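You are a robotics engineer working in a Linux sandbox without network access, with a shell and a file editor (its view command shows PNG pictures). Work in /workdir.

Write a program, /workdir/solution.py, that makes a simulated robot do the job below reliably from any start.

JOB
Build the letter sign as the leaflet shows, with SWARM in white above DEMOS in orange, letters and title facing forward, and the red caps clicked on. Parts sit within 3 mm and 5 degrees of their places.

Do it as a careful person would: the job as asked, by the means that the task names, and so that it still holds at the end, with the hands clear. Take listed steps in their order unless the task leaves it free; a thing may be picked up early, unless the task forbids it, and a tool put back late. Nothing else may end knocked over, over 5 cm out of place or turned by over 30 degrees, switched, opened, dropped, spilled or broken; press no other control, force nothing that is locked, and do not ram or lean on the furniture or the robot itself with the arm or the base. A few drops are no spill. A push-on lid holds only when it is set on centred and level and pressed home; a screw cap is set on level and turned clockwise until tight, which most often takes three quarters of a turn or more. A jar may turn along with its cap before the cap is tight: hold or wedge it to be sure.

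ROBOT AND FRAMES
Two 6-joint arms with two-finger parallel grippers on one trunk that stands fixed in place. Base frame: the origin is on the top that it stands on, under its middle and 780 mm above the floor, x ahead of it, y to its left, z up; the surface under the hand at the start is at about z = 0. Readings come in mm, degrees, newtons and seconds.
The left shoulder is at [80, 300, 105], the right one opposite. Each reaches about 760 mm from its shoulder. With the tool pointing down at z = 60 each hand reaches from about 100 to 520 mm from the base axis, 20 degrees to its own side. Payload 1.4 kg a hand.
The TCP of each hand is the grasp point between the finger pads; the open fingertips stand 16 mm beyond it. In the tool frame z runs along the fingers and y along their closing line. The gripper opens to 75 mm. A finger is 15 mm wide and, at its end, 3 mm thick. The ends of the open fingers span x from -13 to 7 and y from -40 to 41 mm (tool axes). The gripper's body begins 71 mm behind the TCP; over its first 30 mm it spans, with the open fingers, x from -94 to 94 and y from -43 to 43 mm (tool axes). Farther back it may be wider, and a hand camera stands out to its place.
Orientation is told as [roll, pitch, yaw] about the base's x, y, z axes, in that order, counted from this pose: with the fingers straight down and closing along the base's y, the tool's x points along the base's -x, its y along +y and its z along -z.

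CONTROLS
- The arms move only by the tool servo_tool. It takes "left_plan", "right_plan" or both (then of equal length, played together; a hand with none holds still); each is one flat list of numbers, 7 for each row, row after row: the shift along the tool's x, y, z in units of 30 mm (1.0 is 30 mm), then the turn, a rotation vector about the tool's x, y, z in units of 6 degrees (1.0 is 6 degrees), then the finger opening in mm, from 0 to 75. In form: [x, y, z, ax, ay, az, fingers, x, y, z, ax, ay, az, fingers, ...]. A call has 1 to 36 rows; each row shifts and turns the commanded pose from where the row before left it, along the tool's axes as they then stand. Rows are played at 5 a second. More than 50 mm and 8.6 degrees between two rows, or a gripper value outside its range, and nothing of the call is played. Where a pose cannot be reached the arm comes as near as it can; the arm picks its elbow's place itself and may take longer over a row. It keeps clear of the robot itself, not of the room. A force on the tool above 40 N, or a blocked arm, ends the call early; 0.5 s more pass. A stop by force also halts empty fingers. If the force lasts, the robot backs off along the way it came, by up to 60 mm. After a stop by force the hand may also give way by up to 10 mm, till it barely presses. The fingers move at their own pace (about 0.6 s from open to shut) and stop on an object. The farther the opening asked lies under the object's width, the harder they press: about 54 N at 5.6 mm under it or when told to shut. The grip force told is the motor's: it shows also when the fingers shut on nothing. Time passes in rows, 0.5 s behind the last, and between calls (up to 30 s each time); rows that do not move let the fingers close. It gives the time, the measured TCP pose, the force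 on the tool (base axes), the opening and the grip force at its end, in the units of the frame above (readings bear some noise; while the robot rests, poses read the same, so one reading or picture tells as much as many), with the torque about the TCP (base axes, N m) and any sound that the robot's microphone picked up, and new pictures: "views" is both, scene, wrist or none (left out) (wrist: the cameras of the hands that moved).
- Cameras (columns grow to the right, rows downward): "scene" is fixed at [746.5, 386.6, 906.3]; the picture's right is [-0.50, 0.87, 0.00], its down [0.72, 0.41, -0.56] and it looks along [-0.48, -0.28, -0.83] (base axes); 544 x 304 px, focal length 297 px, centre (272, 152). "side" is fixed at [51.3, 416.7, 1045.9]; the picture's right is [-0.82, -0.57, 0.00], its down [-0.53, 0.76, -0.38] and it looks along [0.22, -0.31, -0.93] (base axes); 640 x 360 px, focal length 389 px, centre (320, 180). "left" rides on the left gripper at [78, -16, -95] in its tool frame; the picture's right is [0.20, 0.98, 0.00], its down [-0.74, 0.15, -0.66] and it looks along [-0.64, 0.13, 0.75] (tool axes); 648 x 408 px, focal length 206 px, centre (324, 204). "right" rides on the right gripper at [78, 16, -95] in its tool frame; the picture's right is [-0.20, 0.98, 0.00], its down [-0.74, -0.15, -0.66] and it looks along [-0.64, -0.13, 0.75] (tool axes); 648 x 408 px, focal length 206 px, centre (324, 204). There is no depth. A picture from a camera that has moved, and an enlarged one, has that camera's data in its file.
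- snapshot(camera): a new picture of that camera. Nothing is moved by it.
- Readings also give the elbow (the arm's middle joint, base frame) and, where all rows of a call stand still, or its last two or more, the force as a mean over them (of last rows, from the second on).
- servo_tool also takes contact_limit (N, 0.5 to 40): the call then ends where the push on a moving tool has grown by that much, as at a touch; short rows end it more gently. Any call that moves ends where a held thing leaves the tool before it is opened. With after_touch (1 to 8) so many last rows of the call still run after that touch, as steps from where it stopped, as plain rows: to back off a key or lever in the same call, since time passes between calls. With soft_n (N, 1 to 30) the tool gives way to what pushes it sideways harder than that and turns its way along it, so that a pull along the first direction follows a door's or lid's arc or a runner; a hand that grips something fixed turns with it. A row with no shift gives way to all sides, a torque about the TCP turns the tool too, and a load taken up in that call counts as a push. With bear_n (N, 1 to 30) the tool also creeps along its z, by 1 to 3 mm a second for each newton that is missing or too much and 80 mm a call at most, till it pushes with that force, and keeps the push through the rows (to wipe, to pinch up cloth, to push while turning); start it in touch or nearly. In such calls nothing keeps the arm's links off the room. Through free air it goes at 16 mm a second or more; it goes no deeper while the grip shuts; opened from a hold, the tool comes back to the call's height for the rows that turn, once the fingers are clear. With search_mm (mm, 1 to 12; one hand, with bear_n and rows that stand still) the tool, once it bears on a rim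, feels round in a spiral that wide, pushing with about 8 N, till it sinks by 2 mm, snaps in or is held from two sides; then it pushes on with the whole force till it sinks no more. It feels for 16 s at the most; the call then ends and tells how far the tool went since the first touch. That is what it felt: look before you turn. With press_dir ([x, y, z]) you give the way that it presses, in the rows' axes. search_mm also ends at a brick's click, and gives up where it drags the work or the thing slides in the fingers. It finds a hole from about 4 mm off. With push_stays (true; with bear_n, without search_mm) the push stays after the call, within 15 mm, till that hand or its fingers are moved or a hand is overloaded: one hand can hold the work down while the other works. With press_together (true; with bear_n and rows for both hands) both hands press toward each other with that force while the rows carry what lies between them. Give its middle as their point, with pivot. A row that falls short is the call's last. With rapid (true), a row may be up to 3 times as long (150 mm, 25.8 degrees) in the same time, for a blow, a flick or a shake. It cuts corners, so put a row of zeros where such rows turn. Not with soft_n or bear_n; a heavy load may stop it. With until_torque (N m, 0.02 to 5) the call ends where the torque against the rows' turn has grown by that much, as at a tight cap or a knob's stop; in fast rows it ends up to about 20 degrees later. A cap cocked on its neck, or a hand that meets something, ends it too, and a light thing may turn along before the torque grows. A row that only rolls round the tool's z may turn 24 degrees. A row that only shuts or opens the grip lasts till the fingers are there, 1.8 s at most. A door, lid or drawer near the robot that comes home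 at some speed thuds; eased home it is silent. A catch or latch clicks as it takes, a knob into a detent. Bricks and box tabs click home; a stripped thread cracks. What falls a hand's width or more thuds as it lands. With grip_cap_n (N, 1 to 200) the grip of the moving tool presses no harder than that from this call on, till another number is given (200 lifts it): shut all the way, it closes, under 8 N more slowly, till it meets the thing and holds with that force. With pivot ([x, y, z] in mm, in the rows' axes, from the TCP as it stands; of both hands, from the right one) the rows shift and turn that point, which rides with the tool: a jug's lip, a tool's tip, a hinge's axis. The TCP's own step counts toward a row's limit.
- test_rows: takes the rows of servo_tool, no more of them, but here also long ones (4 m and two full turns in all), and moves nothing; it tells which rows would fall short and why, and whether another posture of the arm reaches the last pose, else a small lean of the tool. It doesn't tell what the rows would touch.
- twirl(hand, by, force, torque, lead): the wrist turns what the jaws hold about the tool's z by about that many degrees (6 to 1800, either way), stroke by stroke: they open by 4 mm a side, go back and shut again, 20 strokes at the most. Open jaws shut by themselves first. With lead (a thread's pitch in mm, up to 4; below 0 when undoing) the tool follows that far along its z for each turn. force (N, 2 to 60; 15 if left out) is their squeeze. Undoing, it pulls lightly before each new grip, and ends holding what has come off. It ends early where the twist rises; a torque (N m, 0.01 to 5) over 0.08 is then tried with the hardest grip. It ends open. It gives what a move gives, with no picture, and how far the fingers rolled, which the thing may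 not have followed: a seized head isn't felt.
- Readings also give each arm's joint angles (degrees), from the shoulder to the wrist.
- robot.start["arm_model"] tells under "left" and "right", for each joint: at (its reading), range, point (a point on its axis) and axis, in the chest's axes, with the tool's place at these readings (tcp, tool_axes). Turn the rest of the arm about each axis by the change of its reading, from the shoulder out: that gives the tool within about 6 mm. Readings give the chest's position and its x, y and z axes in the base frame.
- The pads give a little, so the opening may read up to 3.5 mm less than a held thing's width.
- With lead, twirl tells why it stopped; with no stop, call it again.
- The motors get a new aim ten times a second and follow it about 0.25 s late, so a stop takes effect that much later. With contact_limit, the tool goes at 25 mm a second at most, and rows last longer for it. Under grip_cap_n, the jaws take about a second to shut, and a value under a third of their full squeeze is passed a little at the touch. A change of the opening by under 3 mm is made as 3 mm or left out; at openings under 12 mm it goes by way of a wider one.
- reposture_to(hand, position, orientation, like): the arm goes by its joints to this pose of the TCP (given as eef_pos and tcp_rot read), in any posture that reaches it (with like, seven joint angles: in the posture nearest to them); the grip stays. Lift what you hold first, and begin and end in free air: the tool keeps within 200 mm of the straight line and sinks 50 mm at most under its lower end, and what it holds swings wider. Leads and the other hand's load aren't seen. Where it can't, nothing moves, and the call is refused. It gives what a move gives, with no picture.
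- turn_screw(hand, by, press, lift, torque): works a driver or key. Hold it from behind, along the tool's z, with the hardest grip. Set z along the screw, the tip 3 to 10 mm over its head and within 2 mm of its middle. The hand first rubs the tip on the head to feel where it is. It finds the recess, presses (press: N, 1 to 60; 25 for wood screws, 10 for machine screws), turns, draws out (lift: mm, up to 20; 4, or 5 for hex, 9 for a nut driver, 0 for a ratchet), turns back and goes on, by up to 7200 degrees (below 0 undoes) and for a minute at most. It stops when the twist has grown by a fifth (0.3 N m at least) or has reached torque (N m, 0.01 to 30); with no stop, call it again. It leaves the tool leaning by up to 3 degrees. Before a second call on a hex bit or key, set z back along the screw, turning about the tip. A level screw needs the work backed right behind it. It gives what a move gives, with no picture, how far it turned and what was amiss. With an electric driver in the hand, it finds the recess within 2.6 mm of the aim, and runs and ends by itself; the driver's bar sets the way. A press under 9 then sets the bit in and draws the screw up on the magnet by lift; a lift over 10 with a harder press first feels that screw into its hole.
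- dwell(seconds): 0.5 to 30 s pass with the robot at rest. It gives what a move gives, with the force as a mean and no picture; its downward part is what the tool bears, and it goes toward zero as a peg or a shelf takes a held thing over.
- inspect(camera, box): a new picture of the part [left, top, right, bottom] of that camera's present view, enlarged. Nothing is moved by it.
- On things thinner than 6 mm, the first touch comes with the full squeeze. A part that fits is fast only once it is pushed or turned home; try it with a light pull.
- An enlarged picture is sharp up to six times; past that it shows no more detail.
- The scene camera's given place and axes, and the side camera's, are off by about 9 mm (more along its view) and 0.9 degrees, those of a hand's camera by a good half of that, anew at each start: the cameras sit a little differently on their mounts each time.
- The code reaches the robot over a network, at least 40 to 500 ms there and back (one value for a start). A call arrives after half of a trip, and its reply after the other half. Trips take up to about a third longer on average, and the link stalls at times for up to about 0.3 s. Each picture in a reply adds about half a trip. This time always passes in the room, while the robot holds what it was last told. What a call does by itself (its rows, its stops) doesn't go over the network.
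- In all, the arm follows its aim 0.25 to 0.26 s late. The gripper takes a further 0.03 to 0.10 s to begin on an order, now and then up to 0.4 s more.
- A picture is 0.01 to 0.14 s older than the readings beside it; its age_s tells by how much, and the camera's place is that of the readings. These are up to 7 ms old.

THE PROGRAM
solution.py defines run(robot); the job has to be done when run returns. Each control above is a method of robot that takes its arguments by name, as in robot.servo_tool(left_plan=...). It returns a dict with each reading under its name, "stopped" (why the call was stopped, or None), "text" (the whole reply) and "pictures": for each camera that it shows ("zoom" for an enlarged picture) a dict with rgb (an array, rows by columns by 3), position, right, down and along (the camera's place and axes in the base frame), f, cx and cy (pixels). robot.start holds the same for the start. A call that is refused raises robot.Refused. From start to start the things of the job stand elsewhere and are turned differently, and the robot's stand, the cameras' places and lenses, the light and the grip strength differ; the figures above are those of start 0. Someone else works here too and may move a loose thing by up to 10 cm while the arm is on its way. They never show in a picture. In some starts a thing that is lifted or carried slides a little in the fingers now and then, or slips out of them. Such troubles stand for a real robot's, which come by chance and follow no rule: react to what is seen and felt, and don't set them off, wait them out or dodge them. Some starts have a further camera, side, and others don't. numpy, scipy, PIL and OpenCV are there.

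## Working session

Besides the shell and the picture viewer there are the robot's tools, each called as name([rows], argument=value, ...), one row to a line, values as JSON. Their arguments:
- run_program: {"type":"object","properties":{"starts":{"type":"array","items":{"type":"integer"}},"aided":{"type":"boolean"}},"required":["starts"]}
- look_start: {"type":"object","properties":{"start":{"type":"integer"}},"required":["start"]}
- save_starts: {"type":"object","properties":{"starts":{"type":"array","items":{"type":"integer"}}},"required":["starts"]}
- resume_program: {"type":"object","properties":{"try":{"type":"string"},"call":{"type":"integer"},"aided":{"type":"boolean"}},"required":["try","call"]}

Start 0 reads:
time: 0.0
left_eef_pos: [398.4, 294.5, 115.8]
left_tcp_rot: [-0.7, 0.3, 0.1]
left_force: [0.8, 0.7, -1.2]
left_moment: [-0.01, 0.03, -0.01]
left_opening: 74.9
left_finger_force: 0.0
left_joint angles: [0.5, 25.1, 0.0, 76.0, 79.2, 89.3, 0.7]
left_elbow: [191.9, 298.9, 344.1]
right_eef_pos: [399.7, -294.7, 121.1]
right_tcp_rot: [0.6, 0.9, 0.0]
right_force: [-0.8, 0.0, 0.3]
right_moment: [-0.02, 0.03, 0.0]
right_opening: 74.9
right_finger_force: 0.0
right_joint angles: [0.5, 26.0, 0.0, 73.6, 81.3, 89.4, 0.5]
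right_elbow: [196.1, -299.0, 342.1]
chest position: [0.2, -0.1, 105.0]
chest axes: [[1.0, 0.0, 0.0], [0.0, 1.0, 0.0], [0.0, 0.0, 1.0]]
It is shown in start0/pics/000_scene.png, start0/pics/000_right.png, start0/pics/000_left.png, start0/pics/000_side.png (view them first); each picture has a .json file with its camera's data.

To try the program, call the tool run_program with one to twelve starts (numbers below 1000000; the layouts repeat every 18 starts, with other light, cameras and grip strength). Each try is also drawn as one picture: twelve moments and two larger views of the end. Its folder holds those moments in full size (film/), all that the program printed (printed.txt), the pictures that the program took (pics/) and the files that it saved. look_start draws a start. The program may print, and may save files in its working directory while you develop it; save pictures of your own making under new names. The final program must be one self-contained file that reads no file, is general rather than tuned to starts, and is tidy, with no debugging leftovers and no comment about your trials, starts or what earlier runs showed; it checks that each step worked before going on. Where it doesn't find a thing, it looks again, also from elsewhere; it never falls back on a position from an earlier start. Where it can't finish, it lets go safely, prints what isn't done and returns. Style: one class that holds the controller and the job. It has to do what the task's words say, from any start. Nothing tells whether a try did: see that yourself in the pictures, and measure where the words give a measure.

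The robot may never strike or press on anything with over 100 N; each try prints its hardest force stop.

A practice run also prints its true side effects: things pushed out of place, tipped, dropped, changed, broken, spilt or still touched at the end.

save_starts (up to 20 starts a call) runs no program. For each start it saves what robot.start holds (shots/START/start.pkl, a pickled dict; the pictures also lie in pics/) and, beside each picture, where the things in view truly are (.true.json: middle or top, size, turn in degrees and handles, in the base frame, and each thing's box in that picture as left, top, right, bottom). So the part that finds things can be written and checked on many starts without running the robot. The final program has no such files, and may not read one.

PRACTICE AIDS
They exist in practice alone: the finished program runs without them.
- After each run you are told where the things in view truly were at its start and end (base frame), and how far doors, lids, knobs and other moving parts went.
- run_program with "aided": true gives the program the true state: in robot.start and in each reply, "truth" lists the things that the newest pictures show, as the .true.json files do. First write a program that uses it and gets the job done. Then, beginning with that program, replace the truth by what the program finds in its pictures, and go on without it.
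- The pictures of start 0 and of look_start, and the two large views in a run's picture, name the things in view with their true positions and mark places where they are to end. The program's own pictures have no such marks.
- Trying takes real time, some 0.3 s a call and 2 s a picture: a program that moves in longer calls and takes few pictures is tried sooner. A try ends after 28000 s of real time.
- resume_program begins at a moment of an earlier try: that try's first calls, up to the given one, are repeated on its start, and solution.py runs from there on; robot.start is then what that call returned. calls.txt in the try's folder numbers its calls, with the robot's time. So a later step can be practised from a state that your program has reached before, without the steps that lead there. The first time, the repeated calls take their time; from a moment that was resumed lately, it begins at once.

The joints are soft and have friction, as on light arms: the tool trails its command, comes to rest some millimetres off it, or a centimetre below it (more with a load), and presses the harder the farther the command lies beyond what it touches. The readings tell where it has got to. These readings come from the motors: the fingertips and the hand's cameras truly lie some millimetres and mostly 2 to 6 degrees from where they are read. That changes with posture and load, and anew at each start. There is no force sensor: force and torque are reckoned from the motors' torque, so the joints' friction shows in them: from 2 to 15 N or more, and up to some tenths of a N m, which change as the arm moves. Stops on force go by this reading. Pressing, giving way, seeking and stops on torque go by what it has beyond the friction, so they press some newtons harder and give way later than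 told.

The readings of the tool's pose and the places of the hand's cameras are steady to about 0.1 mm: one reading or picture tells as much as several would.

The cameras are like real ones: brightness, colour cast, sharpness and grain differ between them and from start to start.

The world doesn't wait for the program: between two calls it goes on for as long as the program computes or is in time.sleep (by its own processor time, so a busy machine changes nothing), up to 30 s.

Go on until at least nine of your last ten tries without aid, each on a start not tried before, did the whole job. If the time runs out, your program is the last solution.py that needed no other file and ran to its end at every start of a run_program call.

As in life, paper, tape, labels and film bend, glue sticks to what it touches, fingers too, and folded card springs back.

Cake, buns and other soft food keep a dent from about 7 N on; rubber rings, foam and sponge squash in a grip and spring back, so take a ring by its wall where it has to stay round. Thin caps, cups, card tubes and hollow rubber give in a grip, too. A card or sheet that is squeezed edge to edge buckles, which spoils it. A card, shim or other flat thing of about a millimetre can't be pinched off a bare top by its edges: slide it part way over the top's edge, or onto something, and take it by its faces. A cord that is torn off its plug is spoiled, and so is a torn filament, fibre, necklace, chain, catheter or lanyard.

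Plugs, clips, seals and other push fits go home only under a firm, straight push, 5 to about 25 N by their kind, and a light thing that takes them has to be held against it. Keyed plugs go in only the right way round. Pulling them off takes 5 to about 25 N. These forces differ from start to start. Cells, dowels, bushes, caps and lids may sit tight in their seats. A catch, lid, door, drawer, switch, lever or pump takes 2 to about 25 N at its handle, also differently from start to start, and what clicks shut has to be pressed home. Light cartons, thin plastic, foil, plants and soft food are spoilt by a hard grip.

```bash
cd /workdir; ls -laR . | head -50; for f in start0/pics/*.json; do echo $f; cat $f; echo; done; nproc; free -g
```

```text
.:
total 16
drwxr-xr-x  4 agent agent 4096 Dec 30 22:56 .
drwxr-xr-x 22 root  root  4096 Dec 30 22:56 ..
drwxr-xr-x  2 agent agent 4096 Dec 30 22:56 pics
drwxr-xr-x  3 agent agent 4096 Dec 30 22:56 start0

./pics:
total 8
drwxr-xr-x 2 agent agent 4096 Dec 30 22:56 .
drwxr-xr-x 4 agent agent 4096 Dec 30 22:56 ..

./start0:
total 12
drwxr-xr-x 3 agent agent 4096 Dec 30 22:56 .
drwxr-xr-x 4 agent agent 4096 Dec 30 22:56 ..
drwxr-xr-x 2 agent agent 4096 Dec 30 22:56 pics

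./start0/pics:
total 1456
drwxr-xr-x 2 agent agent   4096 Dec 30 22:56 .
drwxr-xr-x 3 agent agent   4096 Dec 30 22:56 ..
-rw-r--r-- 1 agent agent    196 Jan  1  1970 000_left.json
-rw-r--r-- 1 agent agent 444048 Jan  1  1970 000_left.png
-rw-r--r-- 1 agent agent    196 Jan  1  1970 000_right.json
-rw-r--r-- 1 agent agent 358618 Jan  1  1970 000_right.png
-rw-r--r-- 1 agent agent    194 Jan  1  1970 000_scene.json
-rw-r--r-- 1 agent agent 275234 Jan  1  1970 000_scene.png
-rw-r--r-- 1 agent agent    195 Jan  1  1970 000_side.json
-rw-r--r-- 1 agent agent 377396 Jan  1  1970 000_side.png
start0/pics/000_left.json
{"position": [320.6, 279.1, 210.8], "right": [-0.2061, 0.9784, -0.0108], "down": [0.7417, 0.1634, 0.6506], "along": [0.6383, 0.1262, -0.7593], "f": 206.2, "cx": 324.0, "cy": 204.0, "age_s": 0.039}
start0/pics/000_right.json
{"position": [322.6, -280.4, 218.3], "right": [0.202, 0.9793, 0.0064], "down": [0.7489, -0.1586, 0.6434], "along": [0.6312, -0.1251, -0.7654], "f": 206.2, "cx": 324.0, "cy": 204.0, "age_s": 0.034}
start0/pics/000_scene.json
{"position": [746.5, 386.6, 906.3], "right": [-0.5003, 0.8658, 0.0], "down": [0.718, 0.4149, -0.5589], "along": [-0.4839, -0.2796, -0.8292], "f": 297.2, "cx": 272.0, "cy": 152.0, "age_s": 0.089}
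start0/pics/000_side.json
{"position": [51.3, 416.7, 1045.9], "right": [-0.8226, -0.5686, 0.0], "down": [-0.5261, 0.761, -0.3797], "along": [0.2159, -0.3123, -0.9251], "f": 389.1, "cx": 320.0, "cy": 180.0, "age_s": 0.057}
2
               total        used        free      shared  buff/cache   available
Mem:               3           0           3           0           0           3
Swap:              0           0           0
```

View /workdir/start0/pics/000_scene.png

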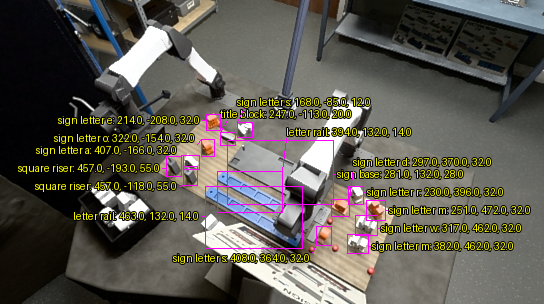

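View /workdir/start0/pics/000_right.png

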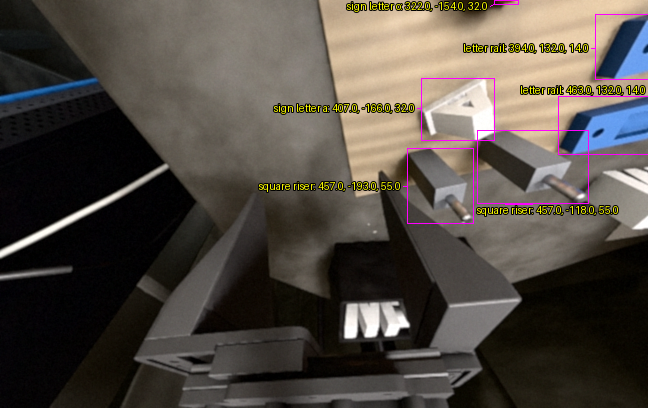

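View /workdir/start0/pics/000_left.png

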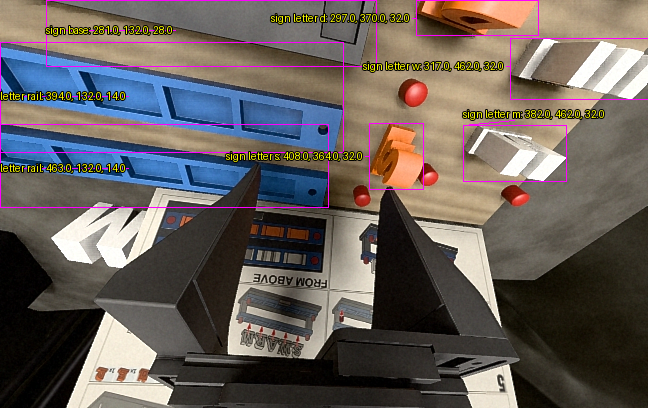

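View /workdir/start0/pics/000_side.png

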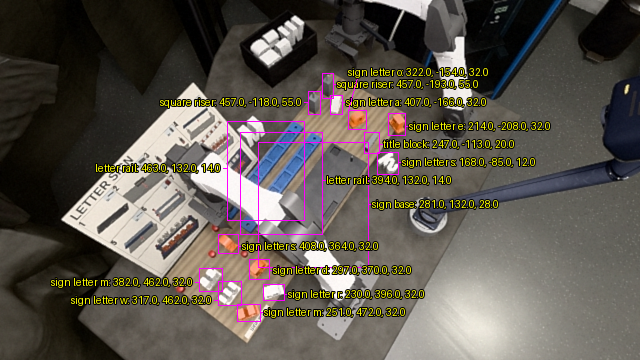

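save_starts(starts=[0,1,2,3,4,5,6,7,8,9,10,11,12,13,14,15,16,17])

```text
shots/0: start.pkl, pics/000_scene.true.json, pics/000_right.true.json, pics/000_left.true.json, pics/000_side.true.json
shots/1: start.pkl, pics/000_scene.true.json, pics/000_right.true.json, pics/000_left.true.json, pics/000_side.true.json
shots/2: start.pkl, pics/000_scene.true.json, pics/000_right.true.json, pics/000_left.true.json, pics/000_side.true.json
shots/3: start.pkl, pics/000_scene.true.json, pics/000_right.true.json, pics/000_left.true.json, pics/000_side.true.json
shots/4: start.pkl, pics/000_scene.true.json, pics/000_right.true.json, pics/000_left.true.json, pics/000_side.true.json
shots/5: start.pkl, pics/000_scene.true.json, pics/000_right.true.json, pics/000_left.true.json, pics/000_side.true.json
shots/6: start.pkl, pics/000_scene.true.json, pics/000_right.true.json, pics/000_left.true.json, pics/000_side.true.json
shots/7: start.pkl, pics/000_scene.true.json, pics/000_right.true.json, pics/000_left.true.json, pics/000_side.true.json
shots/8: start.pkl, pics/000_scene.true.json, pics/000_right.true.json, pics/000_left.true.json, pics/000_side.true.json
shots/9: start.pkl, pics/000_scene.true.json, pics/000_right.true.json, pics/000_left.true.json, pics/000_side.true.json
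shots/10: start.pkl, pics/000_scene.true.json, pics/000_right.true.json, pics/000_left.true.json, pics/000_side.true.json
shots/11: start.pkl, pics/000_scene.true.json, pics/000_right.true.json, pics/000_left.true.json, pics/000_side.true.json
shots/12: start.pkl, pics/000_scene.true.json, pics/000_right.true.json, pics/000_left.true.json, pics/000_side.true.json
shots/13: start.pkl, pics/000_scene.true.json, pics/000_right.true.json, pics/000_left.true.json, pics/000_side.true.json
shots/14: start.pkl, pics/000_scene.true.json, pics/000_right.true.json, pics/000_left.true.json, pics/000_side.true.json
shots/15: start.pkl, pics/000_scene.true.json, pics/000_right.true.json, pics/000_left.true.json, pics/000_side.true.json
shots/16: start.pkl, pics/000_scene.true.json, pics/000_right.true.json, pics/000_left.true.json, pics/000_side.true.json
shots/17: start.pkl, pics/000_scene.true.json, pics/000_right.true.json, pics/000_left.true.json, pics/000_side.true.json
```

```bash
cd /workdir; ls -R shots | head -40; cat shots/0/pics/*scene*.true.json; python3 -V; python3 -c "import cv2, numpy, scipy; print(cv2.__version__, numpy.__version__, scipy.__version__)"; pip list 2>/dev/null; which gcc g++ cc clang
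```

```text
shots:
0
1
10
11
12
13
14
15
16
17
2
3
4
5
6
7
8
9

shots/0:
pics
start.pkl

shots/0/pics:
000_left.json
000_left.png
000_left.true.json
000_right.json
000_right.png
000_right.true.json
000_scene.json
000_scene.png
000_scene.true.json
000_side.json
000_side.png
000_side.true.json

shots/1:
pics
{"time_s": 0.0, "things": [{"name": "sign base", "centre": [281.0, 132.0, 28.0], "size": [360.0, 125.0, 44.0], "yaw": -90.0, "tilt": 0, "foot_top_z": [6.0, 50.0], "box": [227, 140, 333, 204]}, {"name": "title block", "centre": [247.0, -113.0, 20.0], "size": [58.0, 14.0, 28.0], "yaw": -90.0, "tilt": 0, "foot_top_z": [6.0, 34.0], "box": [220, 132, 235, 145]}, {"name": "letter rail", "centre": [394.0, 132.0, 14.0], "size": [350.0, 38.0, 16.0], "yaw": -90.0, "tilt": 0, "foot_top_z": [6.0, 22.0], "box": [217, 171, 282, 212]}, {"name": "letter rail", "centre": [463.0, 132.0, 14.0], "size": [350.0, 38.0, 16.0], "yaw": -90.0, "tilt": 0, "foot_top_z": [6.0, 22.0], "box": [205, 186, 302, 248]}, {"name": "square riser", "centre": [457.0, -118.0, 55.0], "size": [24.0, 24.0, 98.0], "yaw": -90.0, "tilt": 0, "foot_top_z": [6.0, 104.0], "box": [183, 166, 197, 185]}, {"name": "square riser", "centre": [457.0, -193.0, 55.0], "size": [24.0, 24.0, 98.0], "yaw": -90.0, "tilt": 0, "foot_top_z": [6.0, 104.0], "box": [166, 156, 181, 176]}, {"name": "sign letter s", "centre": [168.0, -85.0, 12.0], "size": [50.0, 24.0, 52.0], "yaw": -111.0, "tilt": 91, "foot_top_z": [-1.0, 24.0], "box": [237, 122, 252, 137]}, {"name": "sign letter w", "centre": [317.0, 462.0, 32.0], "size": [50.0, 24.0, 52.0], "yaw": -90.0, "tilt": 0, "foot_top_z": [6.0, 58.0], "box": [355, 215, 377, 235]}, {"name": "sign letter a", "centre": [407.0, -166.0, 32.0], "size": [50.0, 24.0, 52.0], "yaw": -72.0, "tilt": 0, "foot_top_z":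 [6.0, 58.0], "box": [183, 155, 199, 169]}, {"name": "sign letter r", "centre": [230.0, 396.0, 32.0], "size": [50.0, 24.0, 52.0], "yaw": -128.0, "tilt": 0, "foot_top_z": [6.0, 58.0], "box": [348, 186, 363, 204]}, {"name": "sign letter m", "centre": [382.0, 462.0, 32.0], "size": [50.0, 24.0, 52.0], "yaw": -90.0, "tilt": 0, "foot_top_z": [6.0, 58.0], "box": [347, 234, 368, 253]}, {"name": "sign letter d", "centre": [297.0, 370.0, 32.0], "size": [50.0, 24.0, 52.0], "yaw": -94.0, "tilt": 0, "foot_top_z": [6.0, 58.0], "box": [331, 199, 349, 216]}, {"name": "sign letter e", "centre": [214.0, -208.0, 32.0], "size": [50.0, 24.0, 52.0], "yaw": -26.0, "tilt": 0, "foot_top_z": [6.0, 58.0], "box": [206, 114, 220, 130]}, {"name": "sign letter m", "centre": [251.0, 472.0, 32.0], "size": [50.0, 24.0, 52.0], "yaw": 56.0, "tilt": 0, "foot_top_z": [6.0, 58.0], "box": [366, 200, 385, 220]}, {"name": "sign letter o", "centre": [322.0, -154.0, 32.0], "size": [50.0, 24.0, 52.0], "yaw": -113.0, "tilt": 0, "foot_top_z": [6.0, 58.0], "box": [201, 139, 214, 156]}, {"name": "sign letter s", "centre": [408.0, 364.0, 32.0], "size": [50.0, 24.0, 52.0], "yaw": -4.0, "tilt": 0, "foot_top_z": [6.0, 58.0], "box": [316, 226, 331, 245]}]}Python 3.13.15
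4.12.0 2.3.5 1.16.1which: no gcc in (/usr/local/sbin:/usr/local/bin:/usr/sbin:/usr/bin:/sbin:/bin)
which: no g++ in (/usr/local/sbin:/usr/local/bin:/usr/sbin:/usr/bin:/sbin:/bin)
which: no cc in (/usr/local/sbin:/usr/local/bin:/usr/sbin:/usr/bin:/sbin:/bin)
which: no clang in (/usr/local/sbin:/usr/local/bin:/usr/sbin:/usr/bin:/sbin:/bin)
```

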